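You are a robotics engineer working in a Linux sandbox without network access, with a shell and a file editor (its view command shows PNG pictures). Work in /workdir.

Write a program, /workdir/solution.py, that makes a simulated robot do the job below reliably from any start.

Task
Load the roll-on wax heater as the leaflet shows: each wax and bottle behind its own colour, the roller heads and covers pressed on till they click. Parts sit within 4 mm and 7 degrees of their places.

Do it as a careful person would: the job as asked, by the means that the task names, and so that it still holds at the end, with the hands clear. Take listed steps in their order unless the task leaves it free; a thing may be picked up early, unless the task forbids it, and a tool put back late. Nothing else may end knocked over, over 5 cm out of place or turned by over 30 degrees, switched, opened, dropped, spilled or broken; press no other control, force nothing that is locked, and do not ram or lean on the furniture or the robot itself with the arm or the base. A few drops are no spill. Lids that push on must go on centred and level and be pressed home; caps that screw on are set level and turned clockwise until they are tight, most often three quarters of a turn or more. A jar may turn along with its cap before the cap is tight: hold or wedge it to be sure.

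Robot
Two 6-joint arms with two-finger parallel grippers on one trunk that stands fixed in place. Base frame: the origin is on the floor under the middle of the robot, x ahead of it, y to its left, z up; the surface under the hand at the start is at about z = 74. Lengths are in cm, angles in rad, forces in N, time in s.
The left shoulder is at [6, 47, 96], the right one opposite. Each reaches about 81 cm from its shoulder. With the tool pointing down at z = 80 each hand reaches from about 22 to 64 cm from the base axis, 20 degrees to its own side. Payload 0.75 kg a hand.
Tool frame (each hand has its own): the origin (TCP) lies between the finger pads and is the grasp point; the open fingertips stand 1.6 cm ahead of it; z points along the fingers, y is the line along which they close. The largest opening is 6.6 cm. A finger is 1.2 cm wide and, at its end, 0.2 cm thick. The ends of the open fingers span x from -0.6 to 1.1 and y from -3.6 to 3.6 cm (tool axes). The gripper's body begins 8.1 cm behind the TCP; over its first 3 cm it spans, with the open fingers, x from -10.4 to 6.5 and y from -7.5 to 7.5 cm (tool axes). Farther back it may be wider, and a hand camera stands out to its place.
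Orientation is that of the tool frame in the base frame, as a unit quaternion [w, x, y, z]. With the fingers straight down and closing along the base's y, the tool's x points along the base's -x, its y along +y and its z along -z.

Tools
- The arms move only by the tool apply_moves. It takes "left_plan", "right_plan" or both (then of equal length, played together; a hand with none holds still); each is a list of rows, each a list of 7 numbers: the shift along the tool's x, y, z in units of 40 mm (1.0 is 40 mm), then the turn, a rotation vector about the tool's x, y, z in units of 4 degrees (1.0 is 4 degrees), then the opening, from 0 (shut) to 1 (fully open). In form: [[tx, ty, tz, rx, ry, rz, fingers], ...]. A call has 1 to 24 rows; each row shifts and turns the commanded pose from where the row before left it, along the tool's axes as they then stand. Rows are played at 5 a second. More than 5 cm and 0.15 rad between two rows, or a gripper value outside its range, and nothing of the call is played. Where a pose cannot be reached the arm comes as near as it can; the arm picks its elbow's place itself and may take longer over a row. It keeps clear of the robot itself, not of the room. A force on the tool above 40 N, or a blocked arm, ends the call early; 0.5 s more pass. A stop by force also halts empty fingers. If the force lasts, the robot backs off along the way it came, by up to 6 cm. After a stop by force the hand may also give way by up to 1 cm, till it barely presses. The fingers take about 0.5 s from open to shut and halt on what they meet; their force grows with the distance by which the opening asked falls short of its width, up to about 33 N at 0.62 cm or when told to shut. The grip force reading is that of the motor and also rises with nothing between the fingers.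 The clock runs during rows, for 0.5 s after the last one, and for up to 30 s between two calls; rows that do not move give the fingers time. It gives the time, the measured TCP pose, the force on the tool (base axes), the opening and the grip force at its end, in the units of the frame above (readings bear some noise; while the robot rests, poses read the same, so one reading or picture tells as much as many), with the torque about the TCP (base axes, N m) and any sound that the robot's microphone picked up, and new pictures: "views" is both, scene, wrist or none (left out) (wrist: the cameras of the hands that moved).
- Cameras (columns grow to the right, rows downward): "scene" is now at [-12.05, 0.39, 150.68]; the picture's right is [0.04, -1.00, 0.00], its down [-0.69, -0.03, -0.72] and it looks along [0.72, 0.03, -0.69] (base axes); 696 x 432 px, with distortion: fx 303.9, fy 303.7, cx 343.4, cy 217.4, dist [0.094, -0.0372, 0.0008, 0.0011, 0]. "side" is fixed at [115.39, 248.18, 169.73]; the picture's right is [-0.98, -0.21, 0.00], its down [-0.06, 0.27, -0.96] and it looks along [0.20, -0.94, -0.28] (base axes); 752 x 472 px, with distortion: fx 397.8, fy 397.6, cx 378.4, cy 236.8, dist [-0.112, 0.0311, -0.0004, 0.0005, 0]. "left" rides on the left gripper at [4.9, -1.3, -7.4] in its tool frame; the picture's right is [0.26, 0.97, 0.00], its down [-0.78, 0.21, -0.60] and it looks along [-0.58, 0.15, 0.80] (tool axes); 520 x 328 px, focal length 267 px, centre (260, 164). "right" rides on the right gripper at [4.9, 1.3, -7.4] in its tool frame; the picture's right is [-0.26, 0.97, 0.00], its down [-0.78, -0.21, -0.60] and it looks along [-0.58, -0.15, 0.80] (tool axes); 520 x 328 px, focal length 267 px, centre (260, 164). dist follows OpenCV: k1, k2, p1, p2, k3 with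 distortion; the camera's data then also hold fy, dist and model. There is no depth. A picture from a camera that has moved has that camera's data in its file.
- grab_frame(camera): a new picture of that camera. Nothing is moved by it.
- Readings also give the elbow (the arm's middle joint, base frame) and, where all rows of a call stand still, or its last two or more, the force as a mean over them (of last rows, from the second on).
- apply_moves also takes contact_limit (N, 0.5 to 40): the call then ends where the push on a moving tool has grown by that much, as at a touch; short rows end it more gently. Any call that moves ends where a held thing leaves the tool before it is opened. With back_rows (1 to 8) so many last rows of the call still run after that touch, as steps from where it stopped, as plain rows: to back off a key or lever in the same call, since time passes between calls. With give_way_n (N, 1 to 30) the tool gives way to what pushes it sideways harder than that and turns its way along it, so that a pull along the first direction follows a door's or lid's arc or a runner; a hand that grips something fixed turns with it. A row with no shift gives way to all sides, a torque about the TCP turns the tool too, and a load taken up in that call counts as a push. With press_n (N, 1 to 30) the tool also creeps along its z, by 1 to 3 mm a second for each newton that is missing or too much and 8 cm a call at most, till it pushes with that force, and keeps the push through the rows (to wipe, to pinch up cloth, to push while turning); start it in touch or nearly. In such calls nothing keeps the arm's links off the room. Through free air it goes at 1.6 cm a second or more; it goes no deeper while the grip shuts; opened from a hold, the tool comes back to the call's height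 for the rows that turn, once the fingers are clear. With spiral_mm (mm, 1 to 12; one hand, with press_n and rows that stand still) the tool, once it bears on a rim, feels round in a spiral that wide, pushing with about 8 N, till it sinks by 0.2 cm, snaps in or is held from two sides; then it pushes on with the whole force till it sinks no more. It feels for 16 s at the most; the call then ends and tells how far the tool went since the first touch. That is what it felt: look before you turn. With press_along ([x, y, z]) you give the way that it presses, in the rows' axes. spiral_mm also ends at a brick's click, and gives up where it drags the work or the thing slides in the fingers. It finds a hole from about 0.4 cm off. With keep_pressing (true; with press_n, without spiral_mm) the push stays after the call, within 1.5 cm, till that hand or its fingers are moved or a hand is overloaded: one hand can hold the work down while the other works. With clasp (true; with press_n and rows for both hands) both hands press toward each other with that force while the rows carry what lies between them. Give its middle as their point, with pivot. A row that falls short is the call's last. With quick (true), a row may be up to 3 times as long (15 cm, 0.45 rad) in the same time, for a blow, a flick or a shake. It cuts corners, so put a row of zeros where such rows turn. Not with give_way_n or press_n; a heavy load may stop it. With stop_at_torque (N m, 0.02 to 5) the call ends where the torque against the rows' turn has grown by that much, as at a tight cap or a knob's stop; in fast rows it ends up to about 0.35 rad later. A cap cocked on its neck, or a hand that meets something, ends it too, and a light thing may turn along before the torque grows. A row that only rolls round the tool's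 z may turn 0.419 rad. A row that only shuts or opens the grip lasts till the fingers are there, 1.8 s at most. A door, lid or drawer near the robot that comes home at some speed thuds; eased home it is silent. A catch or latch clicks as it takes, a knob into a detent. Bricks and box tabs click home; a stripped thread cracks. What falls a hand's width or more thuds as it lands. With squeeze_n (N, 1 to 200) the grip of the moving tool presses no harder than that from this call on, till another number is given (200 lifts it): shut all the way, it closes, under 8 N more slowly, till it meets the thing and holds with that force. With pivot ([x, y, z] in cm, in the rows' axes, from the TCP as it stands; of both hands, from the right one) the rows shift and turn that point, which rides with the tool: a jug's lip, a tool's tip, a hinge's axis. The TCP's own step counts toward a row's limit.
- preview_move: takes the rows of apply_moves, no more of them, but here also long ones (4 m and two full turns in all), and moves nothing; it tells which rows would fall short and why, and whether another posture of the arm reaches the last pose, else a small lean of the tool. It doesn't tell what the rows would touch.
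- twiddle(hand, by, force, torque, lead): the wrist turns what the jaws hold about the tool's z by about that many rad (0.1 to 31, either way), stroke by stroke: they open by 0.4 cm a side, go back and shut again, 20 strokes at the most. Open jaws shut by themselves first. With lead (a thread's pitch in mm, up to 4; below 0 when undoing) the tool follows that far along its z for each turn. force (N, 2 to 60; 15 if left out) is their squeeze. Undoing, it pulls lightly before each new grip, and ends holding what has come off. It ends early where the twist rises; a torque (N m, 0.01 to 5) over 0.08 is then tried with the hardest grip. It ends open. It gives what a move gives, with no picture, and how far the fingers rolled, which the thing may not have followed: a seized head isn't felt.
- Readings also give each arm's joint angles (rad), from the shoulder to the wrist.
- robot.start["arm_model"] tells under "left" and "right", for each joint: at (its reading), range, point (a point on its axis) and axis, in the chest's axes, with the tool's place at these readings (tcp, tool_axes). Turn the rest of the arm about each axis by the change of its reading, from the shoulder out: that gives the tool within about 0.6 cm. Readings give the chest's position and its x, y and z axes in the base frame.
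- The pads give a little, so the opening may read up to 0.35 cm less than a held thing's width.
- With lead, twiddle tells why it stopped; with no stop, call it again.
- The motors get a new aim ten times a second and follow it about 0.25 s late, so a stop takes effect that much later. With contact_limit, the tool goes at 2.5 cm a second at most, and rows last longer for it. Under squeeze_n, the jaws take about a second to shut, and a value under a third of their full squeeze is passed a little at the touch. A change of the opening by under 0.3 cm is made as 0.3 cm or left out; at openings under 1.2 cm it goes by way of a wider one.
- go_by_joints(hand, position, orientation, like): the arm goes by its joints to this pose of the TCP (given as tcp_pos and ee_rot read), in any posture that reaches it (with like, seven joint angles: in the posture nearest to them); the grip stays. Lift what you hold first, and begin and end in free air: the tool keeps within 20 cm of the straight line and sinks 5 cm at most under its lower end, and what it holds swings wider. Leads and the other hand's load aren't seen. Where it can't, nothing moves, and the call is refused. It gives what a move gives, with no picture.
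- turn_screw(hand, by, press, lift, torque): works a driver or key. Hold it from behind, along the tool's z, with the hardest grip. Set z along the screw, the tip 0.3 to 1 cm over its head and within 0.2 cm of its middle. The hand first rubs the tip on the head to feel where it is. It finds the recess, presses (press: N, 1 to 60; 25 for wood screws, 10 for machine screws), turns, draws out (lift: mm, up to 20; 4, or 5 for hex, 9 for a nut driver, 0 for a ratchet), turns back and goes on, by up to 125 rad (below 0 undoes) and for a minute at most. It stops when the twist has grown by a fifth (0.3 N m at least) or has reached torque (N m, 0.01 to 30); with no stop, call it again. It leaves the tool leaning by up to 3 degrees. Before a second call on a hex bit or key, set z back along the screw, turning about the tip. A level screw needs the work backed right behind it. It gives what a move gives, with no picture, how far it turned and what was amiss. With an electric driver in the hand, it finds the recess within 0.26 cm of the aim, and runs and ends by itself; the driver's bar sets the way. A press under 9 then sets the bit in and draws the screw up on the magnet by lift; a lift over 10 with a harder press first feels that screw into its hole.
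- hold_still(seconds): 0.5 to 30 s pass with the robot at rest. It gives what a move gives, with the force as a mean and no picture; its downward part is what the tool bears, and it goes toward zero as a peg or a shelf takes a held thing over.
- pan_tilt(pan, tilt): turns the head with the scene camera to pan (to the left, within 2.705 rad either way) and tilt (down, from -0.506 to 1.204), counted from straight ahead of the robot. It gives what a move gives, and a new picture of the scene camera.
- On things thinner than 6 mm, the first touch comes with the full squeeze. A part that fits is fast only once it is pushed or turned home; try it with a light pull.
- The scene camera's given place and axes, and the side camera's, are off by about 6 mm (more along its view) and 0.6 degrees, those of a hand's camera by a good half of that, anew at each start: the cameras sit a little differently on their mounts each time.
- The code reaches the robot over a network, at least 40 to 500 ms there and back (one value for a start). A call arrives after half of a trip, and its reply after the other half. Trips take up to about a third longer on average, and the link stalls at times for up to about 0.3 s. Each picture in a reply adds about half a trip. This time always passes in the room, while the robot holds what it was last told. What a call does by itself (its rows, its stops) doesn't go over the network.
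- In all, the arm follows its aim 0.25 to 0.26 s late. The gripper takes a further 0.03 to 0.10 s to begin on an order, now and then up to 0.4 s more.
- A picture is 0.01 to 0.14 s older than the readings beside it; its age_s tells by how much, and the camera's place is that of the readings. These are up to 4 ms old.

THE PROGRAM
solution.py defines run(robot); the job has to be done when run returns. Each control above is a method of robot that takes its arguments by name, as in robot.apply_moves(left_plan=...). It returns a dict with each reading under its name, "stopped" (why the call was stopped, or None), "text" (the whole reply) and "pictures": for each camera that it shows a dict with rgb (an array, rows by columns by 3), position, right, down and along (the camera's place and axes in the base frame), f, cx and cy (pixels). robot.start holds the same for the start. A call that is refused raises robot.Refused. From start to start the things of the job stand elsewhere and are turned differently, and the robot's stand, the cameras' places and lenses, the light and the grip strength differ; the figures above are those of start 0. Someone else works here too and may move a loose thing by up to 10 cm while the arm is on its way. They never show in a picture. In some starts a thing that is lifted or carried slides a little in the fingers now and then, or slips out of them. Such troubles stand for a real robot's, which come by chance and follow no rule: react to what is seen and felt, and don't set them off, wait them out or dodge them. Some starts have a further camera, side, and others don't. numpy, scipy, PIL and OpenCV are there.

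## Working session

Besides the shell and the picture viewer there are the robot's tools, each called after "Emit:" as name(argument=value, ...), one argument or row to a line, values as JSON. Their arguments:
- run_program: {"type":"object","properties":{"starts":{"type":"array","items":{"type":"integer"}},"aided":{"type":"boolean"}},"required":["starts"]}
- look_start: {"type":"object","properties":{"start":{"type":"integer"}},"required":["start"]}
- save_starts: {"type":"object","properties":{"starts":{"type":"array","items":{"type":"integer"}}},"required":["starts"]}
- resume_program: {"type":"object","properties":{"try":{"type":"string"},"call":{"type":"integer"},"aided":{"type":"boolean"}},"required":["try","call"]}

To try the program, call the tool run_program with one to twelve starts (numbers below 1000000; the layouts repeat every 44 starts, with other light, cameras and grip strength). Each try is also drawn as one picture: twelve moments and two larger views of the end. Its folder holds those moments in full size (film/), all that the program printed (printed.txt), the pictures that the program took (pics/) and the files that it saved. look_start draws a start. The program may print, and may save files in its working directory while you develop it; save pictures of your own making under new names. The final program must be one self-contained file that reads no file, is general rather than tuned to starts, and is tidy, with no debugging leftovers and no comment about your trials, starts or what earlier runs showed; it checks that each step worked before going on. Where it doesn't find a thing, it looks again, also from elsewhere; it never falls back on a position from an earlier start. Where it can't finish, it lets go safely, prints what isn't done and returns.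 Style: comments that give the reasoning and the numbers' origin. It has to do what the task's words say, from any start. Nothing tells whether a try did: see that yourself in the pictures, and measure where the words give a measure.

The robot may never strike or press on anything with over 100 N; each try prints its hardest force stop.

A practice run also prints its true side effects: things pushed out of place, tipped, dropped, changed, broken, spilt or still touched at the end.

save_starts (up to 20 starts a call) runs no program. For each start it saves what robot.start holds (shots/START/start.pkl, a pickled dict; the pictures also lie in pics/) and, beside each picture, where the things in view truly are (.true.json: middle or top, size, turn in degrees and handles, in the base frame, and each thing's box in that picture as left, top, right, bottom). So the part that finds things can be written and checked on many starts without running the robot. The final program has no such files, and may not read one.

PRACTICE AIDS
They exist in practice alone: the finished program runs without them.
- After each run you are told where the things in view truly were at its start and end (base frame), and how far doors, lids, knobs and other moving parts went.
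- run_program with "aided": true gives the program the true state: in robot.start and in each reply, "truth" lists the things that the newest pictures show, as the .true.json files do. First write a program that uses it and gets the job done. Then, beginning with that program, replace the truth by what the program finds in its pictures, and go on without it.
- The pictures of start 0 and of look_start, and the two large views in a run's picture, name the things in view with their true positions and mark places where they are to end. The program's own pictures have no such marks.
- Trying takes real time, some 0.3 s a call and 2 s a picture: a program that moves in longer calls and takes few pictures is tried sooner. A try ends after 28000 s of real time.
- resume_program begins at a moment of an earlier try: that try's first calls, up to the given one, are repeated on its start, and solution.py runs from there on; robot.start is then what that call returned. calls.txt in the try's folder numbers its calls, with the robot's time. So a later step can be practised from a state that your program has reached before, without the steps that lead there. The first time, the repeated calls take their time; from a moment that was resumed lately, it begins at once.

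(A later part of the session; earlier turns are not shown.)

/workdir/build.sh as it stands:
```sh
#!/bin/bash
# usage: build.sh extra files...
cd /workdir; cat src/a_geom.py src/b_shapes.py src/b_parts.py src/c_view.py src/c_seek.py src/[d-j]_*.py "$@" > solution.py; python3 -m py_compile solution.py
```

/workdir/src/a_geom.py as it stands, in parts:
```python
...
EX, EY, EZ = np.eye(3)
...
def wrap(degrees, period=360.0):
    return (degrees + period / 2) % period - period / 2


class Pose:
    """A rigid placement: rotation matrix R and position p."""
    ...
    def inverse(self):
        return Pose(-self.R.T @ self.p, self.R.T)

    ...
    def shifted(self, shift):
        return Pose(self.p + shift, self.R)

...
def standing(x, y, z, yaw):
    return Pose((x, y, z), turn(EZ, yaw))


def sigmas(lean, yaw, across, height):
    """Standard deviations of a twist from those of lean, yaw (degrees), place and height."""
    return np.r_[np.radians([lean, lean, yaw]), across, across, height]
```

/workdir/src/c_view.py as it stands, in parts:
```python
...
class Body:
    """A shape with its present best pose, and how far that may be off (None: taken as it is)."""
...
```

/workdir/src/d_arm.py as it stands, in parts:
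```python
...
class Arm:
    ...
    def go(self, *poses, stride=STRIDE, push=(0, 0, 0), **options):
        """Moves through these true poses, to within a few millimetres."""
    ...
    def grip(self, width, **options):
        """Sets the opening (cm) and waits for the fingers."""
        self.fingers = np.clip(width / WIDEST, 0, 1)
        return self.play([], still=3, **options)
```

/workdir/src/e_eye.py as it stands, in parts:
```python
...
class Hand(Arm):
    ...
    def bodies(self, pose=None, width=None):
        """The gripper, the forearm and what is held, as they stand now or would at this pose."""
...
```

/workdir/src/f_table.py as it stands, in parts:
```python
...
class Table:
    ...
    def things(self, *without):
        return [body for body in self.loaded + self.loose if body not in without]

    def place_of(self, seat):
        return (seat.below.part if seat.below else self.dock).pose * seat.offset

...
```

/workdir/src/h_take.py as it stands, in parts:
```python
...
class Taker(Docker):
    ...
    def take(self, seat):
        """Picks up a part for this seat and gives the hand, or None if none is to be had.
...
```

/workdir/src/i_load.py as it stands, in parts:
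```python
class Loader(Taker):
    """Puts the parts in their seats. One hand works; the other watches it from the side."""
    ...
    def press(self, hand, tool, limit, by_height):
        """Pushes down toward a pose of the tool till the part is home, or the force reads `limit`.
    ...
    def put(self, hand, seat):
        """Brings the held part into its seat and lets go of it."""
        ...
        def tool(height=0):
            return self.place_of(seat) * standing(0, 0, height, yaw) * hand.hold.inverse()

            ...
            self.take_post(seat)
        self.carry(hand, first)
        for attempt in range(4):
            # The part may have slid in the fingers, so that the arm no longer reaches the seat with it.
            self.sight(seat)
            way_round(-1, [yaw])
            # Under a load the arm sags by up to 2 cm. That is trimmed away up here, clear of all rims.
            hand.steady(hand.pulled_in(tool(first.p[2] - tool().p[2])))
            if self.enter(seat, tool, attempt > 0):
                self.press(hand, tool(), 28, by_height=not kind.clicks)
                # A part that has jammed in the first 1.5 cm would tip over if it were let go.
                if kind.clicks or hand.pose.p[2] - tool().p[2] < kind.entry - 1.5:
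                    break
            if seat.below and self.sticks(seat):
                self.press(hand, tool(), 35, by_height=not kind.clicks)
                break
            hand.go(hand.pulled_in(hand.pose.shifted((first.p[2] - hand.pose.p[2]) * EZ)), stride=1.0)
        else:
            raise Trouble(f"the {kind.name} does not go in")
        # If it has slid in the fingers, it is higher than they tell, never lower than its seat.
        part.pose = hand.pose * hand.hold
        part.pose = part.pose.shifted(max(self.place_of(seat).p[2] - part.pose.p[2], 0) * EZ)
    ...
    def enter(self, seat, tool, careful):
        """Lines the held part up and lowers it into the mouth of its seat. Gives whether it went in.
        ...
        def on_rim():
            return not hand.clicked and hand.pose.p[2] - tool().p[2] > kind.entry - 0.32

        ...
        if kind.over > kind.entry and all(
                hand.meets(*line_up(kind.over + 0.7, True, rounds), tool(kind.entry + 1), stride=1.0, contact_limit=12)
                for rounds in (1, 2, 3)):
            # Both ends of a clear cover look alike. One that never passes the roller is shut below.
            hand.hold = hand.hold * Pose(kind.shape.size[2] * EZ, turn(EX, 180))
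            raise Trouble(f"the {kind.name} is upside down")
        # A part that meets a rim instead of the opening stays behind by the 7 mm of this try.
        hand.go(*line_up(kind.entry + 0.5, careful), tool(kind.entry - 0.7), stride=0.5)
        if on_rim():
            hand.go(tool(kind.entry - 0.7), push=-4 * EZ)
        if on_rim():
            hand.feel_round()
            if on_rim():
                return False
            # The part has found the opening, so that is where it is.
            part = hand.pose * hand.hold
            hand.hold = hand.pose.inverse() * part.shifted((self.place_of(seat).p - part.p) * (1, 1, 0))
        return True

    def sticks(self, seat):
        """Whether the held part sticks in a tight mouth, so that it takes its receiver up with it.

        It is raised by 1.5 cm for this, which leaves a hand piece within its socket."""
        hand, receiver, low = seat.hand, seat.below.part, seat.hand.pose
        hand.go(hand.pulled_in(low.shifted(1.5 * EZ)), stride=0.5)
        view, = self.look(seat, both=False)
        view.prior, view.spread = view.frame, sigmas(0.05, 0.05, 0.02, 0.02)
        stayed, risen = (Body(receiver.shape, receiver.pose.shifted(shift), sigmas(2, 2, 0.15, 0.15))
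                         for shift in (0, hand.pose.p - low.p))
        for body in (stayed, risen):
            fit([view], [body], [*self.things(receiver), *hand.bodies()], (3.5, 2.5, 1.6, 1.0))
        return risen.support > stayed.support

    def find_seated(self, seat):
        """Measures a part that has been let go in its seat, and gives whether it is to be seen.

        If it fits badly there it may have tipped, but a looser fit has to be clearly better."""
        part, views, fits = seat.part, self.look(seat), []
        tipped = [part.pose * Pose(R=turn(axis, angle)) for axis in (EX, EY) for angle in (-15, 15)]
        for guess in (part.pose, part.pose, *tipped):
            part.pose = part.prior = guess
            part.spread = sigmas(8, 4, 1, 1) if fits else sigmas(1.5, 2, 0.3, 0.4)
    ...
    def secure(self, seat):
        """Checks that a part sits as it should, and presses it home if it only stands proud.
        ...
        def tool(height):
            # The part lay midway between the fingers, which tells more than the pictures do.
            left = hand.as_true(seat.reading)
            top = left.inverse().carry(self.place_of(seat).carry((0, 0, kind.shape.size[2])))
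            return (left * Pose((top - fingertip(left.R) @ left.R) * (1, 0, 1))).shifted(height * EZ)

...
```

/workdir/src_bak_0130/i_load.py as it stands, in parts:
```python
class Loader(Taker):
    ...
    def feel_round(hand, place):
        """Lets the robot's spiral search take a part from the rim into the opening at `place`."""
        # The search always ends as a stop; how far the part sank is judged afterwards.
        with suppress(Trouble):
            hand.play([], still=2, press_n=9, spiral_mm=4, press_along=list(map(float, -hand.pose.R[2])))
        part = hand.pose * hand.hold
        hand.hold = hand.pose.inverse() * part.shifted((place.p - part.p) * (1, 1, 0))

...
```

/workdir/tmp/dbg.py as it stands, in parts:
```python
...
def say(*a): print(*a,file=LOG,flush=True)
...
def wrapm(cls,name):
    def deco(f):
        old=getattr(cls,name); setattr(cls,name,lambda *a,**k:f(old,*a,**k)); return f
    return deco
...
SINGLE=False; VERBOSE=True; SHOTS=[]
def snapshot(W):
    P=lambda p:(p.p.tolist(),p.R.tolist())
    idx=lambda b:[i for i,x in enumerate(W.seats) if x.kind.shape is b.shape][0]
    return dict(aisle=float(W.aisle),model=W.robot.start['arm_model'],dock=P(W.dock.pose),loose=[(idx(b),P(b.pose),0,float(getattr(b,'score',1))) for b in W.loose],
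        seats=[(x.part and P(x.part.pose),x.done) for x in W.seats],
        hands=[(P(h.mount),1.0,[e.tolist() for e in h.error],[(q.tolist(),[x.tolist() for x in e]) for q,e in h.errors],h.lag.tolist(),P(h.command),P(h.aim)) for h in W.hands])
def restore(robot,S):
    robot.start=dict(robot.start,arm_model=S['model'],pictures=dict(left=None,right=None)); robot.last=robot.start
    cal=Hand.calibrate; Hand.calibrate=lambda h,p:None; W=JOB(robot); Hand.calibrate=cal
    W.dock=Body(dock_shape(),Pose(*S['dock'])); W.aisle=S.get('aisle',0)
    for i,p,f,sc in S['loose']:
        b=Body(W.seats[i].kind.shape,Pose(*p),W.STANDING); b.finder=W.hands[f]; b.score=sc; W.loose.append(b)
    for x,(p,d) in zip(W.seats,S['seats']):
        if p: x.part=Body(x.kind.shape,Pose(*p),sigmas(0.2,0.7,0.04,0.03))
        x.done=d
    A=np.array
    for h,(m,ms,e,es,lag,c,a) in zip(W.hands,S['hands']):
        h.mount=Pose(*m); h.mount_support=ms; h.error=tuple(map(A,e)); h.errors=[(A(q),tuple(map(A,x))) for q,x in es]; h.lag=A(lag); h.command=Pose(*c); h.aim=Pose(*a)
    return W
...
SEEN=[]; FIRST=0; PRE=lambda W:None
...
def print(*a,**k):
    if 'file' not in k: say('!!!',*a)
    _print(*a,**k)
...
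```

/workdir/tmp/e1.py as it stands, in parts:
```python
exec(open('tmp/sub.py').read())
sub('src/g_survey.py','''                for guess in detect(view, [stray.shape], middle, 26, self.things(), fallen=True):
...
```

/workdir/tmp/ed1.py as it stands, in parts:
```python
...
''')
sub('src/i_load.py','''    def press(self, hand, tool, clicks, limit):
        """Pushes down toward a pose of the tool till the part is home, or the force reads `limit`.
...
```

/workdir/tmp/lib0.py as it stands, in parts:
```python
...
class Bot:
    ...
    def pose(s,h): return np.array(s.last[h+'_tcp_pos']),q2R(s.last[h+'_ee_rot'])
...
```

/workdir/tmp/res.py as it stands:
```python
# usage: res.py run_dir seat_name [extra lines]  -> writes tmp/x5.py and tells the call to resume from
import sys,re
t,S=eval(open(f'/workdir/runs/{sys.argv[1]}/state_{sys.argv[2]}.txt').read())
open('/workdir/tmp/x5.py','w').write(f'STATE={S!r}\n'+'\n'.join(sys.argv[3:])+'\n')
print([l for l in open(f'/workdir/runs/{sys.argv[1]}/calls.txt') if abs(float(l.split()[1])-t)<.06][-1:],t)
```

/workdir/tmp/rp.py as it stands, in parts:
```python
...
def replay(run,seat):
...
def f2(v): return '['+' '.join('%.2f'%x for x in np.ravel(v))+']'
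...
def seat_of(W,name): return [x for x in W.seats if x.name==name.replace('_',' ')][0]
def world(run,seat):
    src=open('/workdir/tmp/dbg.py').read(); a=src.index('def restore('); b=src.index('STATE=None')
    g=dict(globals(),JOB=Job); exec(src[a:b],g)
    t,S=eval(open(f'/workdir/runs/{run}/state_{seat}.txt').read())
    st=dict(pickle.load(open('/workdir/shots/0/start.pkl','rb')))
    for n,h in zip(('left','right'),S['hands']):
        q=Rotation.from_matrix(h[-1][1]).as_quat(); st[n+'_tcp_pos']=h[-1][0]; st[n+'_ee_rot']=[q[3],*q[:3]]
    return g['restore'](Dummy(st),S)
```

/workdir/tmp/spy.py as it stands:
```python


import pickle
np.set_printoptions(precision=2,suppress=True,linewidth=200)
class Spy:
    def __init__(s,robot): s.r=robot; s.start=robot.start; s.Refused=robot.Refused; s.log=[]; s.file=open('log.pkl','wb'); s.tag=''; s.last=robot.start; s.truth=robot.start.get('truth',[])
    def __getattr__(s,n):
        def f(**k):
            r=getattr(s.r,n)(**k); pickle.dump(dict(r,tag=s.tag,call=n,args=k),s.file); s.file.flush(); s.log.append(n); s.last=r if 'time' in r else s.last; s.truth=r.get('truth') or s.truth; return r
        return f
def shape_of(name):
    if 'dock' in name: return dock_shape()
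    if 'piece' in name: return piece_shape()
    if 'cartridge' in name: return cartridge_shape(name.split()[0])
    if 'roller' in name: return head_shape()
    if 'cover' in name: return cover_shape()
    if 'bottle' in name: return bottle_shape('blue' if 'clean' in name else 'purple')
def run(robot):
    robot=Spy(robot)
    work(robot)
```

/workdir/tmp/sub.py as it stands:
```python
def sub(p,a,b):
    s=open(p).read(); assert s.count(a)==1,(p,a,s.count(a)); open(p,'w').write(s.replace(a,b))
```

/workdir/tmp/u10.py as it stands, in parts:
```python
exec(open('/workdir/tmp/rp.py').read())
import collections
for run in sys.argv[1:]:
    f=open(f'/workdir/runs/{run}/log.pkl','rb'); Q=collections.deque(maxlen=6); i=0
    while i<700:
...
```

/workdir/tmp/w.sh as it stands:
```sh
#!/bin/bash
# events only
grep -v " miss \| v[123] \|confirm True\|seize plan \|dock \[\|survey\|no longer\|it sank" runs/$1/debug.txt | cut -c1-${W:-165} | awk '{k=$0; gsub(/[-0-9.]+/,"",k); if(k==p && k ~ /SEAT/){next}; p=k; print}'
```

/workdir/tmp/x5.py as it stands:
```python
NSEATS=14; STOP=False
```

```bash
cd /workdir && python3 - <<'E'
exec(open('tmp/sub.py').read())
p='src/i_load.py'
sub(p,'''            if self.enter(seat, tool, attempt > 0):
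                self.press(hand, tool(), 28, by_height=not kind.clicks)
                # A part that has jammed in the first 1.5 cm would tip over if it were let go.
                if kind.clicks or hand.pose.p[2] - tool().p[2] < kind.entry - 1.5:
                    break
''','''            if self.enter(seat, tool, attempt > 0) and self.push_in(seat, tool):
                break
''')
sub(p,'''        if on_rim():
            hand.feel_round()
            if on_rim():
                return False
            # The part has found the opening, so that is where it is.
            part = hand.pose * hand.hold
            hand.hold = hand.pose.inverse() * part.shifted((self.place_of(seat).p - part.p) * (1, 1, 0))
        return True

    def sticks(self, seat):
        """Whether the held part sticks in a tight mouth, so that it takes its receiver up with it.

        It is raised by 1.5 cm for this, which leaves a hand piece within its socket."""
        hand, receiver, low = seat.hand, seat.below.part, seat.hand.pose
''','''        if on_rim():
            self.feel_in(seat)
        return not on_rim()

    def feel_in(self, seat):
        """Lets the held part find the opening by touch, and takes that as where it is."""
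        hand = seat.hand
        hand.feel_round()
        part = hand.pose * hand.hold
        hand.hold = hand.pose.inverse() * part.shifted((self.place_of(seat).p - part.p) * (1, 1, 0))

    def push_in(self, seat, tool):
        """Presses the held part down from the mouth of its seat. Gives whether it may be let go.

        A deep fit that has jammed in its first 1.5 cm would tip over, and so would a shallow one
        that is not home. That may hang on the chamfer, locked by the very push: it is felt in anew."""
        hand, kind = seat.hand, seat.kind

        def jammed():
            return not hand.clicked and hand.pose.p[2] - tool().p[2] > max(kind.entry - 1.5, 0.15)

        self.press(hand, tool(), 28, by_height=not kind.clicks)
        if kind.clicks and jammed():
            self.feel_in(seat)
            self.press(hand, tool(), 34, by_height=False)
        return not jammed()

    def sticks(self, seat):
        """Whether the held part sticks in a tight mouth, so that it takes the hand piece up with it.

        It is raised by 1.5 cm for this, which leaves the hand piece within its socket."""
        hand, piece, low = seat.hand, (seat.below.below or seat.below).part, seat.hand.pose
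''')
sub(p,'''        stayed, risen = (Body(receiver.shape, receiver.pose.shifted(shift), sigmas(2, 2, 0.15, 0.15))''','''        stayed, risen = (Body(piece.shape, piece.pose.shifted(shift), sigmas(2, 2, 0.15, 0.15))''')
sub(p,'[*self.things(receiver), *hand.bodies()]','[*self.things(piece), *hand.bodies()]')
E
cat > tmp/x6.py <<'E'

OFF={'aloe roller head':(0.12,0),'rose roller head':(0.22,0),'honey roller head':(-0.25,0),'aloe cover':(0.3,0),'rose cover':(-0.3,0.1),'honey cover':(0.1,0.3)}
@wrapm(Loader,'enter')
def _(old,W,seat,tool,careful):
    W.off=(0,0) if careful else OFF[seat.name]; r=old(W,seat,tool,careful); W.off=(0,0); say(f'  #{len(W.robot.log)} enter',r); return r
@wrapm(Loader,'sight')
def _(old,W,seat,both=True):
    r=old(W,seat,both); h=seat.hand
    if r and (h.pose*h.hold).p[2]-W.place_of(seat).p[2]<2: h.hold=h.pose.inverse()*(h.pose*h.hold).shifted(-np.r_[getattr(W,'off',(0,0)),0])
    return r
E
cat >> tmp/dbg.py <<'E'

@wrapm(Loader,'feel_in')
def _(old,W,seat):
    old(W,seat); say(f'  #{len(W.robot.log)} feel',W.robot.last['text'].split('time:')[0][:200].replace('\n',' '))
E
python3 tmp/res.py 047_start4464 aloe_roller_head 'FIRST=6; NSEATS=12; STOP=False' && ./build.sh tmp/spy.py tmp/dbg.py tmp/x5.py tmp/x6.py
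```

```text
['271 697.9 s apply_moves\n'] 697.9
```

Emit:
resume_program(
  try="047_start4464",
  call=271,
  aided=true,
)

```text
start 4464: the program ran to its end; ended at 1233 s after 210 calls; force stops 0; side effects: none; picture: runs/048_start4464/film.png
truly, at the start (base frame, cm): wax heater dock middle [51.5, -7.5, 75.7], turned 160.0 degrees; wax hand piece middle [48.7, 31.7, 78.7], turned -93.0 degrees; honey wax cartridge middle [55.3, -43.6, 79.7], turned -93.0 degrees; wax hand piece middle [55.6, 31.8, 78.7], turned -90.0 degrees; rose wax cartridge middle [62.1, -44.6, 79.7], turned -97.0 degrees; wax hand piece middle [62.5, 31.9, 78.7], turned -87.0 degrees; aloe wax cartridge middle [48.5, -42.7, 79.7], turned -101.0 degrees; wax cleanser bottle middle [41.7, 31.9, 79.2], turned -99.0 degrees; wax oil bottle middle [41.6, -42.1, 79.2], turned -88.0 degrees; roller head middle [43.1, -31.2, 75.8], turned -103.0 degrees; heater cover middle [41.9, 20.9, 77.4], turned -85.0 degrees; roller head middle [49.9, -32.1, 75.8], turned -97.0 degrees; heater cover middle [48.8, 21.0, 77.4], turned -90.0 degrees; roller head middle [56.8, -33.0, 75.8], turned -91.0 degrees; heater cover middle [55.7, 21.1, 77.4], turned -95.0 degrees; wax tray middle [52.6, -37.7, 74.6], turned -98.0 degrees
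truly, at the end (base frame, cm): wax heater dock middle [28.4, 0.1, 75.7], turned -95.0 degrees; wax hand piece middle [29.9, 8.1, 79.6], turned 86.0 degrees; honey wax cartridge middle [29.8, 8.0, 81.2], turned -93.0 degrees; wax hand piece middle [29.2, 0.0, 79.6], turned -94.0 degrees; rose wax cartridge middle [29.2, 0.0, 81.2], turned -94.0 degrees; wax hand piece middle [28.5, -7.9, 79.6], turned -94.0 degrees; aloe wax cartridge middle [28.5, -7.9, 81.2], turned -95.0 degrees; wax cleanser bottle middle [41.8, 31.9, 79.2], turned -99.0 degrees; wax oil bottle middle [41.6, -42.1, 79.2], turned -88.0 degrees; roller head middle [28.6, -7.9, 87.1], turned -96.0 degrees; heater cover middle [28.5, -7.9, 86.2], turned -94.0 degrees; roller head middle [29.2, 0.0, 87.1], turned -94.0 degrees; heater cover middle [29.2, 0.0, 86.2], turned -94.0 degrees; roller head middle [29.9, 8.0, 87.2], turned 86.0 degrees; heater cover middle [29.9, 8.1, 86.2], turned 86.0 degrees; wax tray middle [52.6, -37.7, 74.6], turned -98.0 degrees
not done: [] rss MB 377
```

```bash
cd /workdir; grep -v "confirm\|seize" runs/048_start4464/debug.txt | awk '/ miss /{split($0,a,"F \\["); split(a[2],b,"[] ]"); if (b[3]+0<4.5 && $0 !~ /heard/) next} {print}' | sed 's/| chg.*//; s/foot \[[^]]*\]//; s/miss r\[[^]]*\]//' | cut -c1-200
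```

```text
#0 SEAT aloe roller head t 697.9 cpu 1
   #11 v2 mid [7.66 0.23 17.18]  yaw -0.7 lean 1.0 sup 0.79/48 true mid [7.70 0.37 17.30] yaw 0 tilt 2 
   #17 v1 mid [7.84 0.74 14.66]  yaw -1.0 lean 0.2 sup 0.79/24 true mid [7.85 0.89 14.70] yaw -1 tilt 1 
      #18 r  p[-0.03 0.10 0.25] F [-0.10 -0.10 8.50] w 2.31 
  #18 enter True
      #19 r  p[-0.03 0.10 0.43] F [-1.10 -1.00 14.70] w 2.31 
      #20 r  p[-0.01 0.09 0.31] F [0.10 -0.10 19.70] w 2.31 
      #21 r  p[-0.06 0.05 0.01] F [-0.10 1.40 19.30] w 2.31 {'heard': 'snap'}
   #27 v2 mid [7.90 0.77 13.11]  yaw -1.8 lean 1.0 sup 0.83/63 true mid [7.94 1.00 13.10] yaw -2 tilt 1 
#27 SEAT rose roller head t 760.4 cpu 7
   #38 v2 mid [0.11 0.32 16.59]  yaw -0.2 lean 2.5 sup 0.79/54 true mid [0.06 0.41 16.70] yaw 0 tilt 5 
   #44 v1 mid [0.03 0.60 14.71]  yaw -0.9 lean 0.1 sup 0.75/26 true mid [0.03 0.81 14.80] yaw -1 tilt 2 
      #45 r  p[-0.20 0.11 0.28] F [-1.10 -1.80 5.90] w 2.28 
  #45 enter True
      #46 r  p[-0.16 0.08 0.42] F [-1.40 -2.00 13.30] w 2.28 
      #47 r  p[-0.18 0.04 0.33] F [-1.60 -2.60 19.20] w 2.28 
      #48 r  p[-0.18 0.05 -0.09] F [-1.00 -1.60 20.80] w 2.28 {'heard': 'snap'}
      #49 r  p[-0.17 0.06 0.00] F [-2.80 -5.50 7.50] w 2.28 
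   #54 v2 mid [-0.08 0.69 13.08]  yaw -1.2 lean 0.5 sup 0.82/73 true mid [-0.07 0.80 13.10] yaw -1 tilt 1 
#54 SEAT honey roller head t 826.3 cpu 14
   #67 v2 mid [-8.21 0.44 17.49]  yaw -0.0 lean 1.3 sup 0.80/44 true mid [-8.28 0.58 17.50] yaw 1 tilt 5 
   #73 v1 mid [-7.94 0.73 14.65]  yaw -0.2 lean 0.6 sup 0.78/21 true mid [-8.01 0.91 14.70] yaw 1 tilt 4 
      #74 r  p[0.17 0.01 0.35] F [-0.30 0.70 4.50] w 2.31 
  #74 enter True
      #75 r  p[0.15 0.04 0.44] F [0.00 -0.30 13.10] w 2.31 
      #76 r  p[0.16 0.06 0.36] F [-0.40 -1.40 18.90] w 2.31 
      #77 r  p[0.13 0.05 0.03] F [0.10 -0.60 20.20] w 2.31 {'heard': 'snap'}
      #78 r  p[0.14 0.07 -0.01] F [0.20 -0.30 7.70] w 2.31 
   #83 v2 mid [-7.91 0.81 13.13]  yaw -0.3 lean 1.0 sup 0.82/71 true mid [-7.91 0.91 13.20] yaw 0 tilt 3 
#83 SEAT aloe cover t 895.5 cpu 21
   #97 v3 mid [7.83 0.34 19.93]  yaw -2.0 lean 3.3 sup 0.75/137 true mid [7.88 0.59 20.00] yaw -1 tilt 4 
   #106 v3 mid [8.02 0.59 18.08]  yaw -0.2 lean 1.5 sup 0.70/129 true mid [8.05 0.91 18.00] yaw 0 tilt 2 
   #113 v3 mid [7.99 0.93 13.15]  yaw 0.2 lean 2.8 sup 0.71/159 true mid [7.94 1.00 13.20] yaw 1 tilt 2 
      #114 l  p[0.08 -0.25 0.58] F [-0.40 1.10 7.80] w 3.71 
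      #115 l  p[0.08 -0.25 0.57] F [-0.40 1.30 12.00] w 3.71 
  #116 TROUBLE the left arm: stopped in row 2 (left hand): it sank and bears again, or is held from two sides 
  #116 feel 
  #116 enter True
   #123 v2 mid [7.95 0.66 12.10]  yaw 0.9 lean 0.6 sup 0.76/126 true mid [7.96 0.80 12.20] yaw 1 tilt 0 
#123 SEAT rose cover t 1007.4 cpu 34
   #135 v3 mid [-0.22 0.40 19.59]  yaw -0.5 lean 1.4 sup 0.74/138 true mid [-0.15 0.59 19.70] yaw 0 tilt 2 
   #144 v3 mid [0.00 0.58 18.11]  yaw 0.2 lean 2.0 sup 0.67/137 true mid [-0.07 0.80 18.10] yaw 0 tilt 2 
   #151 v3 mid [-0.13 1.01 13.32]  yaw -0.5 lean 0.9 sup 0.70/137 true mid [-0.20 1.09 13.40] yaw 1 tilt 1 
      #152 l  p[0.12 -0.09 0.48] F [0.90 0.00 9.60] w 3.67 
      #153 l  p[0.12 -0.06 0.47] F [-1.40 -0.10 13.30] w 3.67 
  #154 TROUBLE the left arm: stopped in row 2 (left hand): it sank and bears again, or is held from two sides 
  #154 feel 
  #154 enter True
      #156 l  p[-0.18 -0.15 -0.01] F [-0.10 -0.10 10.20] w 3.67 
   #161 v2 mid [-0.03 0.77 12.02]  yaw 1.2 lean 2.3 sup 0.70/111 true mid [0.03 0.81 12.20] yaw 1 tilt 0 
#161 SEAT honey cover t 1107.1 cpu 47
   #174 v3 mid [-7.59 0.61 20.45]  yaw 1.5 lean 7.0 sup 0.77/142 true mid [-7.59 0.74 20.60] yaw 2 tilt 7 
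   #183 v3 mid [-7.99 0.82 17.91]  yaw -0.3 lean 0.4 sup 0.71/135 true mid [-7.91 0.91 17.90] yaw 0 tilt 1 
   #190 v3 mid [-7.80 0.77 13.19]  yaw -0.4 lean 1.1 sup 0.71/153 true mid [-7.90 0.81 13.20] yaw 1 tilt 1 
   #195 v3 mid [-8.17 0.66 13.45]  yaw 0.1 lean 0.3 sup 0.70/162 true mid [-8.09 0.70 13.50] yaw 1 tilt 1 
      #196 l  p[0.05 -0.06 0.49] F [-1.00 0.20 11.70] w 3.67 
      #197 l  p[0.05 -0.06 0.49] F [-0.90 -0.40 17.10] w 3.67 
  #198 TROUBLE the left arm: stopped in row 2 (left hand): it sank and bears again, or is held from two sides 
  #198 feel 
  #198 enter True
      #199 l  p[0.02 -0.01 -0.07] F [-2.20 3.00 6.80] w 3.67 
      #200 l  p[0.06 -0.03 -0.10] F [-0.80 0.30 14.00] w 3.67 
      #201 l  p[0.11 -0.06 -0.15] F [-1.20 0.70 17.10] w 3.67 {'heard': 'snap'}
      #202 l  p[0.11 -0.06 0.00] F [0.30 -2.20 10.90] w 3.67 
   #207 v2 mid [-8.02 0.74 12.04]  yaw 0.6 lean 1.3 sup 0.73/112 true mid [-8.10 0.80 12.20] yaw 1 tilt 0 
```

```bash
cd /workdir && cat > tmp/u11.py <<'E'
exec(open('/workdir/tmp/rp.py').read())
def load_log(run):
    f=open(f'/workdir/runs/{run}/log.pkl','rb'); L=[]
    for i in range(400):
        r=pickle.load(f)
        if i<265: r.pop('pictures',None)
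        L.append(r)
    return L
src=open('/workdir/tmp/dbg.py').read(); exec(src[src.index('def snapshot('):src.index('def restore(')])
W,log=replay('047_start4464','aloe_roller_head'); seat=seat_of(W,'aloe roller head')
class Halt(Exception): pass
def halt(W,seat): raise Halt
Loader.feel_in=halt
try: W.put(W.take(seat),seat)
except Halt: pass
print(W.robot.i); h=seat.hand; P=lambda p:(p.p.tolist(),p.R.tolist())
open('tmp/x5.py','w').write(f'''STATE={snapshot(W)!r}
FIRST=7; NSEATS=12; STOP=False
def PRE(W):
    seat=W.seats[6]; h=seat.hand=W.hands[1]; h.held=Body(seat.kind.shape,h.pose); h.hold=Pose(*{P(h.hold)}); h.across=2.4; h.fingers=0; h.trim=np.array({h.trim.tolist()}); h.trimmed=2
    seat.posts=[Pose(*p) for p in {[P(p) for p in seat.posts]}]
    yaw=min((0,180),key=lambda y:abs(wrap((h.pose*h.hold).yaw-W.place_of(seat).yaw-y,360)))
    tool=lambda height=0:W.place_of(seat)*standing(0,0,height,yaw)*h.hold.inverse()
    W.feel_in(seat); W.press(h,tool(),34,by_height=False)
    part=h.held; part.pose=h.pose*h.hold; seat.reading=h.read; h.grip(seat.kind.opening); h.held,seat.part=None,part; W.secure(seat)
WEAK={{'rose roller head':1,'honey roller head':2,'aloe cover':1,'rose cover':2,'honey cover':0}}
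@wrapm(Loader,'press')
def _(old,W,hand,tool,limit,by_height):
    n=SEEN[-1] if SEEN else ''
    if WEAK.get(n): WEAK[n]-=1; limit=9 if 'head' in n else 2
    say('  press',limit); return old(W,hand,tool,limit,by_height)
''')
E
python3 tmp/u11.py && ./build.sh tmp/spy.py tmp/dbg.py tmp/x5.py; grep -n "def wrap" -A3 src/a_geom.py
```

```text
293
29:def wrap(degrees, period=360.0):
30-    return (degrees + period / 2) % period - period / 2
31-
32-Traceback (most recent call last):
  File "/workdir/tmp/u11.py", line 17, in <module>
    open('tmp/x5.py','w').write(f'''STATE={snapshot(W)!r}
                                           ~~~~~~~~^^^
  File "<string>", line 4, in snapshot
TypeError: 'function' object is not subscriptable
```

```bash
cd /workdir && sed -i "s/^print(W.robot.i); h=seat.hand;/W.robot.start={'arm_model':eval(open('runs\/047_start4464\/state_aloe_roller_head.txt').read())[1]['model']}; print(W.robot.i); h=seat.hand;/" tmp/u11.py && python3 tmp/u11.py && ./build.sh tmp/spy.py tmp/dbg.py tmp/x5.py
```

```text
293
```

Emit:
resume_program(
  try="047_start4464",
  call=293,
  aided=true,
)

```text
start 4464: the program ran to its end; ended at 1308 s after 203 calls; force stops 0; side effects: none; picture: runs/049_start4464/film.png
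truly, at the start (base frame, cm): wax heater dock middle [51.5, -7.5, 75.7], turned 160.0 degrees; wax hand piece middle [48.7, 31.7, 78.7], turned -93.0 degrees; honey wax cartridge middle [55.3, -43.6, 79.7], turned -93.0 degrees; wax hand piece middle [55.6, 31.8, 78.7], turned -90.0 degrees; rose wax cartridge middle [62.1, -44.6, 79.7], turned -97.0 degrees; wax hand piece middle [62.5, 31.9, 78.7], turned -87.0 degrees; aloe wax cartridge middle [48.5, -42.7, 79.7], turned -101.0 degrees; wax cleanser bottle middle [41.7, 31.9, 79.2], turned -99.0 degrees; wax oil bottle middle [41.6, -42.1, 79.2], turned -88.0 degrees; roller head middle [43.1, -31.2, 75.8], turned -103.0 degrees; heater cover middle [41.9, 20.9, 77.4], turned -85.0 degrees; roller head middle [49.9, -32.1, 75.8], turned -97.0 degrees; heater cover middle [48.8, 21.0, 77.4], turned -90.0 degrees; roller head middle [56.8, -33.0, 75.8], turned -91.0 degrees; heater cover middle [55.7, 21.1, 77.4], turned -95.0 degrees; wax tray middle [52.6, -37.7, 74.6], turned -98.0 degrees
truly, at the end (base frame, cm): wax heater dock middle [28.4, 0.1, 75.7], turned -95.0 degrees; wax hand piece middle [29.8, 8.0, 79.6], turned 86.0 degrees; honey wax cartridge middle [29.9, 7.9, 81.2], turned -94.0 degrees; wax hand piece middle [29.2, 0.0, 79.6], turned -94.0 degrees; rose wax cartridge middle [29.3, 0.0, 81.2], turned -94.0 degrees; wax hand piece middle [28.6, -7.9, 79.6], turned -95.0 degrees; aloe wax cartridge middle [28.6, -7.9, 81.2], turned -95.0 degrees; wax cleanser bottle middle [41.8, 31.9, 79.2], turned -99.0 degrees; wax oil bottle middle [41.6, -42.1, 79.2], turned -88.0 degrees; roller head middle [28.6, -7.9, 87.1], turned -96.0 degrees; heater cover middle [28.6, -7.9, 86.2], turned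 -95.0 degrees; roller head middle [29.3, 0.0, 87.1], turned -94.0 degrees; heater cover middle [29.2, 0.0, 86.2], turned -94.0 degrees; roller head middle [29.9, 7.9, 87.1], turned 86.0 degrees; heater cover middle [29.8, 8.0, 86.2], turned 86.0 degrees; wax tray middle [52.6, -37.7, 74.6], turned -98.0 degrees
not done: [] rss MB 283
```

```bash
cd /workdir; grep -v "confirm\|seize" runs/049_start4464/debug.txt | awk '/ miss /{split($0,a,"F \\["); split(a[2],b,"[] ]"); if (NR>10 && b[3]+0<4.5 && $0 !~ /heard/) next} {print}' | sed 's/| chg.*//; s/foot \[[^]]*\]//; s/miss r\[[^]]*\]//' | cut -c1-200 | head -84
```

```text
      #1 r  p[-0.04 -0.17 -0.29] F [0.50 -0.80 8.20] w 2.31 
  #1 feel 
  press 34
      #2 r  p[0.05 0.12 -0.05] F [-2.00 -5.90 23.20] w 2.31 {'heard': 'snap'}
      #3 r  p[0.05 0.13 -0.01] F [-2.00 -6.90 21.00] w 2.31 
      #4 r  p[-0.40 -0.06 -1.61] F [-0.20 0.70 0.90] w 4.22 
   #8 v2 mid [7.86 0.74 13.10]  yaw -1.4 lean 1.0 sup 0.79/62 true mid [7.95 0.90 13.10] yaw -1 tilt 1 
#8 SEAT rose roller head t 780.0 cpu 2
      #14 r  p[-0.08 -0.03 -0.35] F [0.00 -0.10 -2.70] w 2.31 
      #16 r  p[-0.29 0.66 1.06] F [-2.20 -3.30 0.60] w 2.31 
   #20 v2 mid [-0.17 0.11 17.54]  yaw 0.5 lean 1.9 sup 0.82/47 true mid [-0.23 0.28 17.60] yaw 1 tilt 3 
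   #26 v1 mid [-0.12 0.67 14.38]  yaw -0.7 lean 0.5 sup 0.78/24 true mid [-0.07 0.80 14.40] yaw 0 tilt 2 
      #27 r  p[0.06 -0.04 0.37] F [0.20 0.20 4.50] w 2.31 
  press 9
      #28 r  p[0.07 -0.04 0.43] F [-2.40 -5.10 13.10] w 2.31 
      #29 r  p[0.07 -0.04 0.43] F [-0.70 -1.10 13.10] w 2.31 
      #31 r  p[0.02 -0.09 -0.16] F [-1.00 -2.40 8.70] w 2.31 
  #31 feel 
  press 34
      #32 r  p[0.09 0.06 -0.02] F [-3.80 -7.50 20.90] w 2.31 {'heard': 'snap'}
      #33 r  p[0.10 0.11 0.00] F [-3.10 -7.60 19.00] w 2.31 
   #38 v2 mid [-0.12 0.80 13.09]  yaw -0.4 lean 0.3 sup 0.80/61 true mid [-0.08 0.90 13.10] yaw 0 tilt 1 
#38 SEAT honey roller head t 866.6 cpu 10
   #50 v2 mid [-8.26 0.92 17.28]  yaw -0.8 lean 2.4 sup 0.79/47 true mid [-8.33 1.08 17.30] yaw 1 tilt 5 
   #56 v1 mid [-7.94 0.87 14.60]  yaw -0.4 lean 0.7 sup 0.77/21 true mid [-7.93 1.11 14.60] yaw 0 tilt 3 
      #57 r  p[0.18 0.02 0.49] F [-0.40 -0.70 5.20] w 2.31 
      #58 r  p[0.20 0.14 0.48] F [-0.50 0.20 10.90] w 2.31 
      #59 r  p[-0.18 0.08 0.27] F [2.60 6.50 8.70] w 2.31 
  #59 feel 
  press 9
      #60 r  p[-0.04 -0.03 0.55] F [-0.10 2.80 6.70] w 2.31 
      #61 r  p[-0.04 -0.06 0.54] F [0.00 4.30 11.80] w 2.31 
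      #63 r  p[-0.02 0.04 -0.46] F [-3.00 -4.90 10.30] w 2.31 
  #63 feel 
  press 9
      #64 r  p[0.15 0.27 0.02] F [-4.50 -11.00 20.10] w 2.31 {'heard': 'snap'}
      #65 r  p[0.15 0.29 0.01] F [-3.60 -9.00 18.90] w 2.31 
   #70 v2 mid [-7.99 0.76 13.08]  yaw -0.8 lean 0.3 sup 0.80/66 true mid [-8.00 0.81 13.10] yaw -1 tilt 1 
#70 SEAT aloe cover t 972.6 cpu 17
   #85 v3 mid [7.68 0.38 19.48]  yaw -1.5 lean 1.2 sup 0.78/131 true mid [7.78 0.58 19.60] yaw -1 tilt 2 
   #94 v3 mid [8.00 0.70 18.62]  yaw -0.8 lean 0.7 sup 0.74/132 true mid [8.04 1.00 18.50] yaw 0 tilt 1 
   #101 v3 mid [8.16 1.02 13.42]  yaw 0.7 lean 1.1 sup 0.75/135 true mid [8.13 1.11 13.40] yaw 1 tilt 1 
  press 2
      #103 l  p[-0.01 0.06 -0.10] F [-0.90 3.80 7.20] w 3.67 
   #110 v2 mid [8.01 0.67 12.21]  yaw 0.2 lean 0.3 sup 0.79/129 true mid [8.06 0.81 12.30] yaw 0 tilt 0 
  press 33
      #115 l  p[0.15 0.02 -0.05] F [0.20 -1.40 16.40] w 0.61 {'heard': 'snap'}
  #110-117 poke 0.10
   #121 v2 mid [7.99 0.69 12.11]  yaw -0.2 lean 0.1 sup 0.81/128 true mid [7.95 0.90 12.20] yaw 0 tilt 0 
#121 SEAT rose cover t 1098.3 cpu 33
   #133 v3 mid [0.05 0.66 20.11]  yaw -0.7 lean 2.1 sup 0.76/136 true mid [0.13 0.81 20.20] yaw 0 tilt 3 
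   #142 v3 mid [-0.04 0.72 17.99]  yaw 0.1 lean 2.4 sup 0.73/154 true mid [-0.07 0.80 18.00] yaw 0 tilt 2 
   #149 v3 mid [-0.12 0.66 13.48]  yaw -0.1 lean 0.7 sup 0.72/138 true mid [-0.18 0.89 13.50] yaw 0 tilt 1 
      #150 l  p[0.09 -0.06 0.43] F [-1.70 1.30 10.80] w 3.71 
      #151 l  p[0.09 -0.07 0.43] F [-1.90 3.20 15.10] w 3.71 
  #152 TROUBLE the left arm: stopped in row 2 (left hand): it sank and bears again, or is held from two sides 
  #152 feel 
  press 2
      #153 l  p[0.14 -0.05 -0.17] F [-3.60 6.10 5.80] w 3.71 
      #154 l  p[0.14 -0.05 0.00] F [-0.90 2.00 10.40] w 3.71 
   #159 v2 mid [-0.02 0.74 12.10]  yaw 1.3 lean 0.5 sup 0.77/123 true mid [0.03 0.81 12.20] yaw 1 tilt 0 
#159 SEAT honey cover t 1194.6 cpu 47
   #172 v3 mid [-7.85 0.96 20.33]  yaw -1.1 lean 5.7 sup 0.64/174 true mid [-7.83 1.12 20.40] yaw 0 tilt 7 
   #181 v3 mid [-7.94 0.81 18.42]  yaw -0.3 lean 2.2 sup 0.72/136 true mid [-8.00 0.81 18.40] yaw 0 tilt 2 
   #188 v3 mid [-8.09 0.79 13.02]  yaw -0.2 lean 1.5 sup 0.72/127 true mid [-8.10 0.80 13.20] yaw 0 tilt 1 
      #189 l  p[0.07 -0.09 0.42] F [0.30 0.00 10.50] w 3.67 
      #190 l  p[0.04 -0.12 0.39] F [-1.10 -0.10 13.80] w 3.67 
  #191 TROUBLE the left arm: stopped in row 2 (left hand): it sank and bears again, or is held from two sides 
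  #191 feel 
  press 28
      #192 l  p[0.04 -0.05 -0.23] F [-1.30 2.20 7.60] w 3.67 
      #193 l  p[0.04 -0.05 0.00] F [0.10 -0.60 11.10] w 3.67 
   #198 v2 mid [-7.93 0.69 12.10]  yaw 0.3 lean 0.3 sup 0.72/100 true mid [-7.99 0.71 12.20] yaw 1 tilt 0 
```

```bash
cd /workdir && cat > tmp/u12.py <<'E'
exec(open('/workdir/tmp/rp.py').read())
g={}; exec(open('tmp/x5.py').readline(),g); S=g['STATE']
C=Pose(*S['hands'][1][-2]); f=open('runs/049_start4464/log.pkl','rb')
for i in range(1,72):
    r=pickle.load(f); rows=r['args'].get('right_plan')
    if not rows: continue
    for row in rows: C=C*Pose(np.array(row[:3])*4,Rotation.from_rotvec(np.radians(np.array(row[3:6])*4)).as_matrix())
    if i<12 or 22<i<42 or 53<i: print(i,'spiral' if 'spiral_mm' in r['args'] else '','cmd-read',f2(C.p-r['right_tcp_pos']),r['right_force'],r['right_opening'])
E
python3 tmp/u12.py
```

```text
1 spiral cmd-read [0.02 0.17 0.24] [0.5, -0.8, 8.2] 2.31
2  cmd-read [-0.34 -0.22 -1.30] [-2.0, -5.9, 23.2] 2.31
3  cmd-read [-0.23 -0.09 -0.99] [-2.0, -6.9, 21.0] 2.31
4  cmd-read [0.22 0.10 0.61] [-0.2, 0.7, 0.9] 4.22
5  cmd-read [0.43 0.64 2.29] [0.3, 0.0, -2.7] 4.22
9  cmd-read [0.59 0.05 1.04] [-4.0, -2.0, 0.4] 6.6
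10  cmd-read [0.20 -0.12 0.87] [-0.8, -1.3, 0.7] 6.6
11  cmd-read [0.14 -0.10 0.85] [0.6, 0.4, 1.4] 6.6
23  cmd-read [0.67 0.08 0.50] [-0.2, 0.8, 0.5] 2.31
24  cmd-read [0.64 0.05 0.42] [0.1, -0.2, 1.1] 2.31
25  cmd-read [0.62 0.02 0.72] [-1.8, -3.6, 1.5] 2.31
27  cmd-read [0.55 0.09 0.22] [0.2, 0.2, 4.5] 2.31
28  cmd-read [0.39 -0.13 -0.60] [-2.4, -5.1, 13.1] 2.31
29  cmd-read [0.42 -0.08 -0.43] [-0.7, -1.1, 13.1] 2.31
30  cmd-read [0.70 0.39 1.77] [0.4, -0.2, -2.7] 2.31
31 spiral cmd-read [0.69 0.38 1.93] [-1.0, -2.4, 8.7] 2.31
32  cmd-read [0.42 -0.01 0.23] [-3.8, -7.5, 20.9] 2.31
33  cmd-read [0.49 0.09 0.66] [-3.1, -7.6, 19.0] 2.31
34  cmd-read [0.68 0.44 2.45] [0.4, 1.1, 1.0] 4.22
35  cmd-read [0.93 0.83 4.25] [0.3, -0.5, -2.0] 4.22
39  cmd-read [1.27 0.61 2.77] [-6.8, -4.1, -0.7] 6.6
40  cmd-read [1.05 0.16 2.61] [1.3, 0.6, 1.2] 6.6
41  cmd-read [1.00 0.15 2.72] [-2.4, -0.2, 1.4] 6.6
54  cmd-read [0.94 0.45 2.35] [0.9, 0.4, 0.9] 2.31
55  cmd-read [0.93 0.47 2.47] [-0.4, -0.7, 1.0] 2.31
57  cmd-read [0.74 0.43 1.92] [-0.4, -0.7, 5.2] 2.31
58  cmd-read [0.63 -0.01 1.09] [-0.5, 0.2, 10.9] 2.31
59 spiral cmd-read [1.01 0.05 1.30] [2.6, 6.5, 8.7] 2.31
60  cmd-read [1.29 0.05 1.17] [-0.1, 2.8, 6.7] 2.31
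61  cmd-read [1.17 -0.34 0.13] [0.0, 4.3, 11.8] 2.31
62  cmd-read [1.53 0.85 3.51] [-0.3, 1.4, -2.5] 2.31
63 spiral cmd-read [1.53 0.43 4.10] [-3.0, -4.9, 10.3] 2.31
64  cmd-read [1.08 0.06 2.43] [-4.5, -11.0, 20.1] 2.31
65  cmd-read [1.07 0.02 2.38] [-3.6, -9.0, 18.9] 2.31
66  cmd-read [1.25 0.65 5.11] [0.2, -1.7, 0.3] 4.22
67  cmd-read [1.64 1.28 7.28] [0.0, 0.2, -2.5] 4.22
71  cmd-read [1.85 0.57 5.71] [2.9, 0.2, 1.0] 4.22
```

```bash
cd /workdir && python3 - <<'E'
exec(open('tmp/sub.py').read())
p='src/i_load.py'
sub(p,'''        if kind.clicks and jammed():
            self.feel_in(seat)
''','''        if kind.clicks and jammed():
            hand.go(tool(), push=-4 * EZ)
            self.feel_in(seat)
''')
sub(p,'''"""Lets the held part find the opening by touch, and takes that as where it is."""''','''"""Lets a part that bears on a rim find the opening by touch, and takes that as where it is."""''')
E
for r in 4446 4448 4452 4456 4466; do echo == $r; tmp/w.sh 047_start$r | grep -v "TROUBLE.*as was asked" | cut -c1-170; done
```

```text
== 4446
#42 SEAT honey hand piece t 164.8 cpu 49
  #50 TROUBLE the left arm: stopped in row 6 (left hand): the held thing left the tool 
!!! honey hand piece: the left arm: stopped in row 6 (left hand): the held thing left the tool
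  #55-57 inspect [52.67 38.04 78.50] lean 0 sc 0.78 -> [52.54 38.12 78.87] lean 0 sup 0.76 true [52.5, 38.2, 78.7] tilt 0 yaw -97.0
#85 SEAT rose hand piece t 301.2 cpu 73
#113 SEAT aloe hand piece t 379.6 cpu 80
#160 SEAT aloe cartridge t 501.1 cpu 89
#194 SEAT honey cartridge t 589.0 cpu 98
#232 SEAT rose cartridge t 677.7 cpu 106
#267 SEAT aloe roller head t 763.1 cpu 113
#294 SEAT rose roller head t 829.4 cpu 120
#322 SEAT honey roller head t 897.7 cpu 127
#350 SEAT aloe cover t 974.1 cpu 134
#391 SEAT rose cover t 1084.7 cpu 147
#432 SEAT honey cover t 1192.3 cpu 160
#479 SEAT blue bottle t 1316.7 cpu 182
#507 SEAT purple bottle t 1399.6 cpu 192
== 4448
#41 SEAT honey hand piece t 152.5 cpu 44
#68 SEAT rose hand piece t 221.2 cpu 49
#97 SEAT aloe hand piece t 293.5 cpu 55
#125 SEAT aloe cartridge t 366.9 cpu 62
#159 SEAT honey cartridge t 446.5 cpu 70
#206 SEAT rose cartridge t 548.8 cpu 82
#242 SEAT aloe roller head t 627.1 cpu 88
#269 SEAT rose roller head t 689.4 cpu 96
#295 SEAT honey roller head t 750.2 cpu 104
#323 SEAT aloe cover t 820.6 cpu 111
#368 SEAT rose cover t 934.3 cpu 127
  #406-412 poke 0.02
#416 SEAT honey cover t 1049.1 cpu 143
#456 SEAT blue bottle t 1148.3 cpu 157
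#482 SEAT purple bottle t 1218.3 cpu 166
!!! purple bottle: the bottle cannot be brought to its seat in this grip
  #502 set down [42.00 -8.92 78.72] lean 0
  #503-505 inspect [43.29 -9.77 78.91] lean 1 sc 0.72 -> [43.13 -9.42 78.87] lean 1 sup 0.78 true [43.0, -9.8, 78.8] tilt 0 yaw 158.0
== 4452
#39 SEAT honey hand piece t 144.1 cpu 52
#67 SEAT rose hand piece t 213.3 cpu 58
#94 SEAT aloe hand piece t 278.6 cpu 65
#121 SEAT aloe cartridge t 345.9 cpu 72
#155 SEAT honey cartridge t 420.4 cpu 80
  #160 TROUBLE the right arm: stopped in row 5 (right hand): the held thing left the tool 
!!! honey cartridge: the right arm: stopped in row 5 (right hand): the held thing left the tool
  #165-167 inspect [57.05 -39.51 79.57] lean 1 sc 0.84 -> [56.98 -39.44 79.82] lean 0 sup 0.81 true [57.1, -39.3, 79.7] tilt 0 yaw -85.0
#203 SEAT rose cartridge t 545.4 cpu 102
#238 SEAT aloe roller head t 620.6 cpu 108
#264 SEAT rose roller head t 675.6 cpu 115
#290 SEAT honey roller head t 734.0 cpu 122
#318 SEAT aloe cover t 799.2 cpu 129
#361 SEAT rose cover t 906.9 cpu 145
#399 SEAT honey cover t 998.8 cpu 158
#437 SEAT blue bottle t 1096.3 cpu 173
#466 SEAT purple bottle t 1169.4 cpu 182
== 4456
#41 SEAT honey hand piece t 166.1 cpu 55
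#67 SEAT rose hand piece t 237.3 cpu 62
#94 SEAT aloe hand piece t 311.3 cpu 69
#122 SEAT aloe cartridge t 390.3 cpu 75
#155 SEAT honey cartridge t 478.9 cpu 84
  #164 TROUBLE the right arm: stopped in row 4 (right hand): the held thing left the tool 
!!! honey cartridge: the right arm: stopped in row 4 (right hand): the held thing left the tool
  #168-171 inspect [45.06 1.76 75.42] lean 90 sc 0.79 -> [45.35 2.19 75.32] lean 89 sup 0.83 true [45.3, 2.3, 75.2] tilt 90 yaw 139.0
  #171 seize plan_move right [45.35 2.19 75.32] lean 89 tool tilt 18 w 5.0/6.6 true [45.3, 2.3, 75.2] tilt 90 yaw 139.0
  #183 set down [42.00 -5.53 75.20] lean 90
  #184-186 inspect [42.17 -5.67 75.38] lean 90 sc 0.92 -> [42.44 -5.27 75.30] lean 89 sup 0.84 true [42.4, -5.1, 75.2] tilt 90 yaw 0.0
  #186 seize plan_move right [42.44 -5.27 75.30] lean 89 tool tilt 36 w 5.0/6.6 true [42.4, -5.1, 75.2] tilt 90 yaw 0.0
  #197 set down [42.00 -18.53 79.30] lean 0
  #198-200 inspect [43.66 -17.88 79.48] lean 1 sc 0.91 -> [43.27 -18.20 79.59] lean 1 sup 0.78 true [43.2, -18.1, 79.3] tilt 0 yaw -179.0
#233 SEAT rose cartridge t 742.8 cpu 132
#268 SEAT aloe roller head t 830.4 cpu 139
#296 SEAT rose roller head t 904.0 cpu 146
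#324 SEAT honey roller head t 976.2 cpu 153
#351 SEAT aloe cover t 1051.6 cpu 160
#391 SEAT rose cover t 1166.8 cpu 173
#429 SEAT honey cover t 1273.5 cpu 187
#467 SEAT blue bottle t 1384.6 cpu 202
#495 SEAT purple bottle t 1464.0 cpu 212
== 4466
#28 SEAT honey hand piece t 118.7 cpu 41
#55 SEAT rose hand piece t 188.4 cpu 47
!!! rose hand piece: the part has left the fingers (opening 3.1 cm)
  #71 set down [42.00 17.92 78.25] lean 0
  #72-74 inspect [42.03 18.06 78.45] lean 0 sc 0.70 -> [42.13 18.07 78.19] lean 1 sup 0.76 true [42.3, 17.9, 78.2] tilt 0 yaw 177.0
#121 SEAT aloe hand piece t 375.9 cpu 72
  #131 TROUBLE the left arm: stopped in row 20 (left hand): the held thing left the tool 
!!! aloe hand piece: the left arm: stopped in row 20 (left hand): the held thing left the tool
  #136-138 inspect [43.10 6.41 77.41] lean 90 sc 0.47 -> [42.72 4.01 77.05] lean 90 sup 0.74 true [43.0, 3.6, 77.2] tilt 90 yaw 86.0
  #138 seize plan_move right [42.72 4.01 77.05] lean 90 tool tilt 54 w 3.8/5.6 true [43.0, 3.6, 77.2] tilt 90 yaw 86.0
  #150 set down [42.00 -8.08 78.25] lean 0
  #151-153 inspect [42.61 -7.47 78.39] lean 0 sc 0.77 -> [42.85 -7.38 78.02] lean 0 sup 0.74 true [42.7, -7.9, 78.2] tilt 0 yaw 93.0
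#179 SEAT aloe cartridge t 567.9 cpu 110
#212 SEAT honey cartridge t 644.4 cpu 118
#249 SEAT rose cartridge t 727.7 cpu 127
#284 SEAT aloe roller head t 810.7 cpu 136
#310 SEAT rose roller head t 874.2 cpu 142
#338 SEAT honey roller head t 937.5 cpu 149
#366 SEAT aloe cover t 1007.8 cpu 155
#405 SEAT rose cover t 1110.7 cpu 168
#442 SEAT honey cover t 1206.5 cpu 182
#480 SEAT blue bottle t 1304.5 cpu 197
#506 SEAT purple bottle t 1373.9 cpu 207
```

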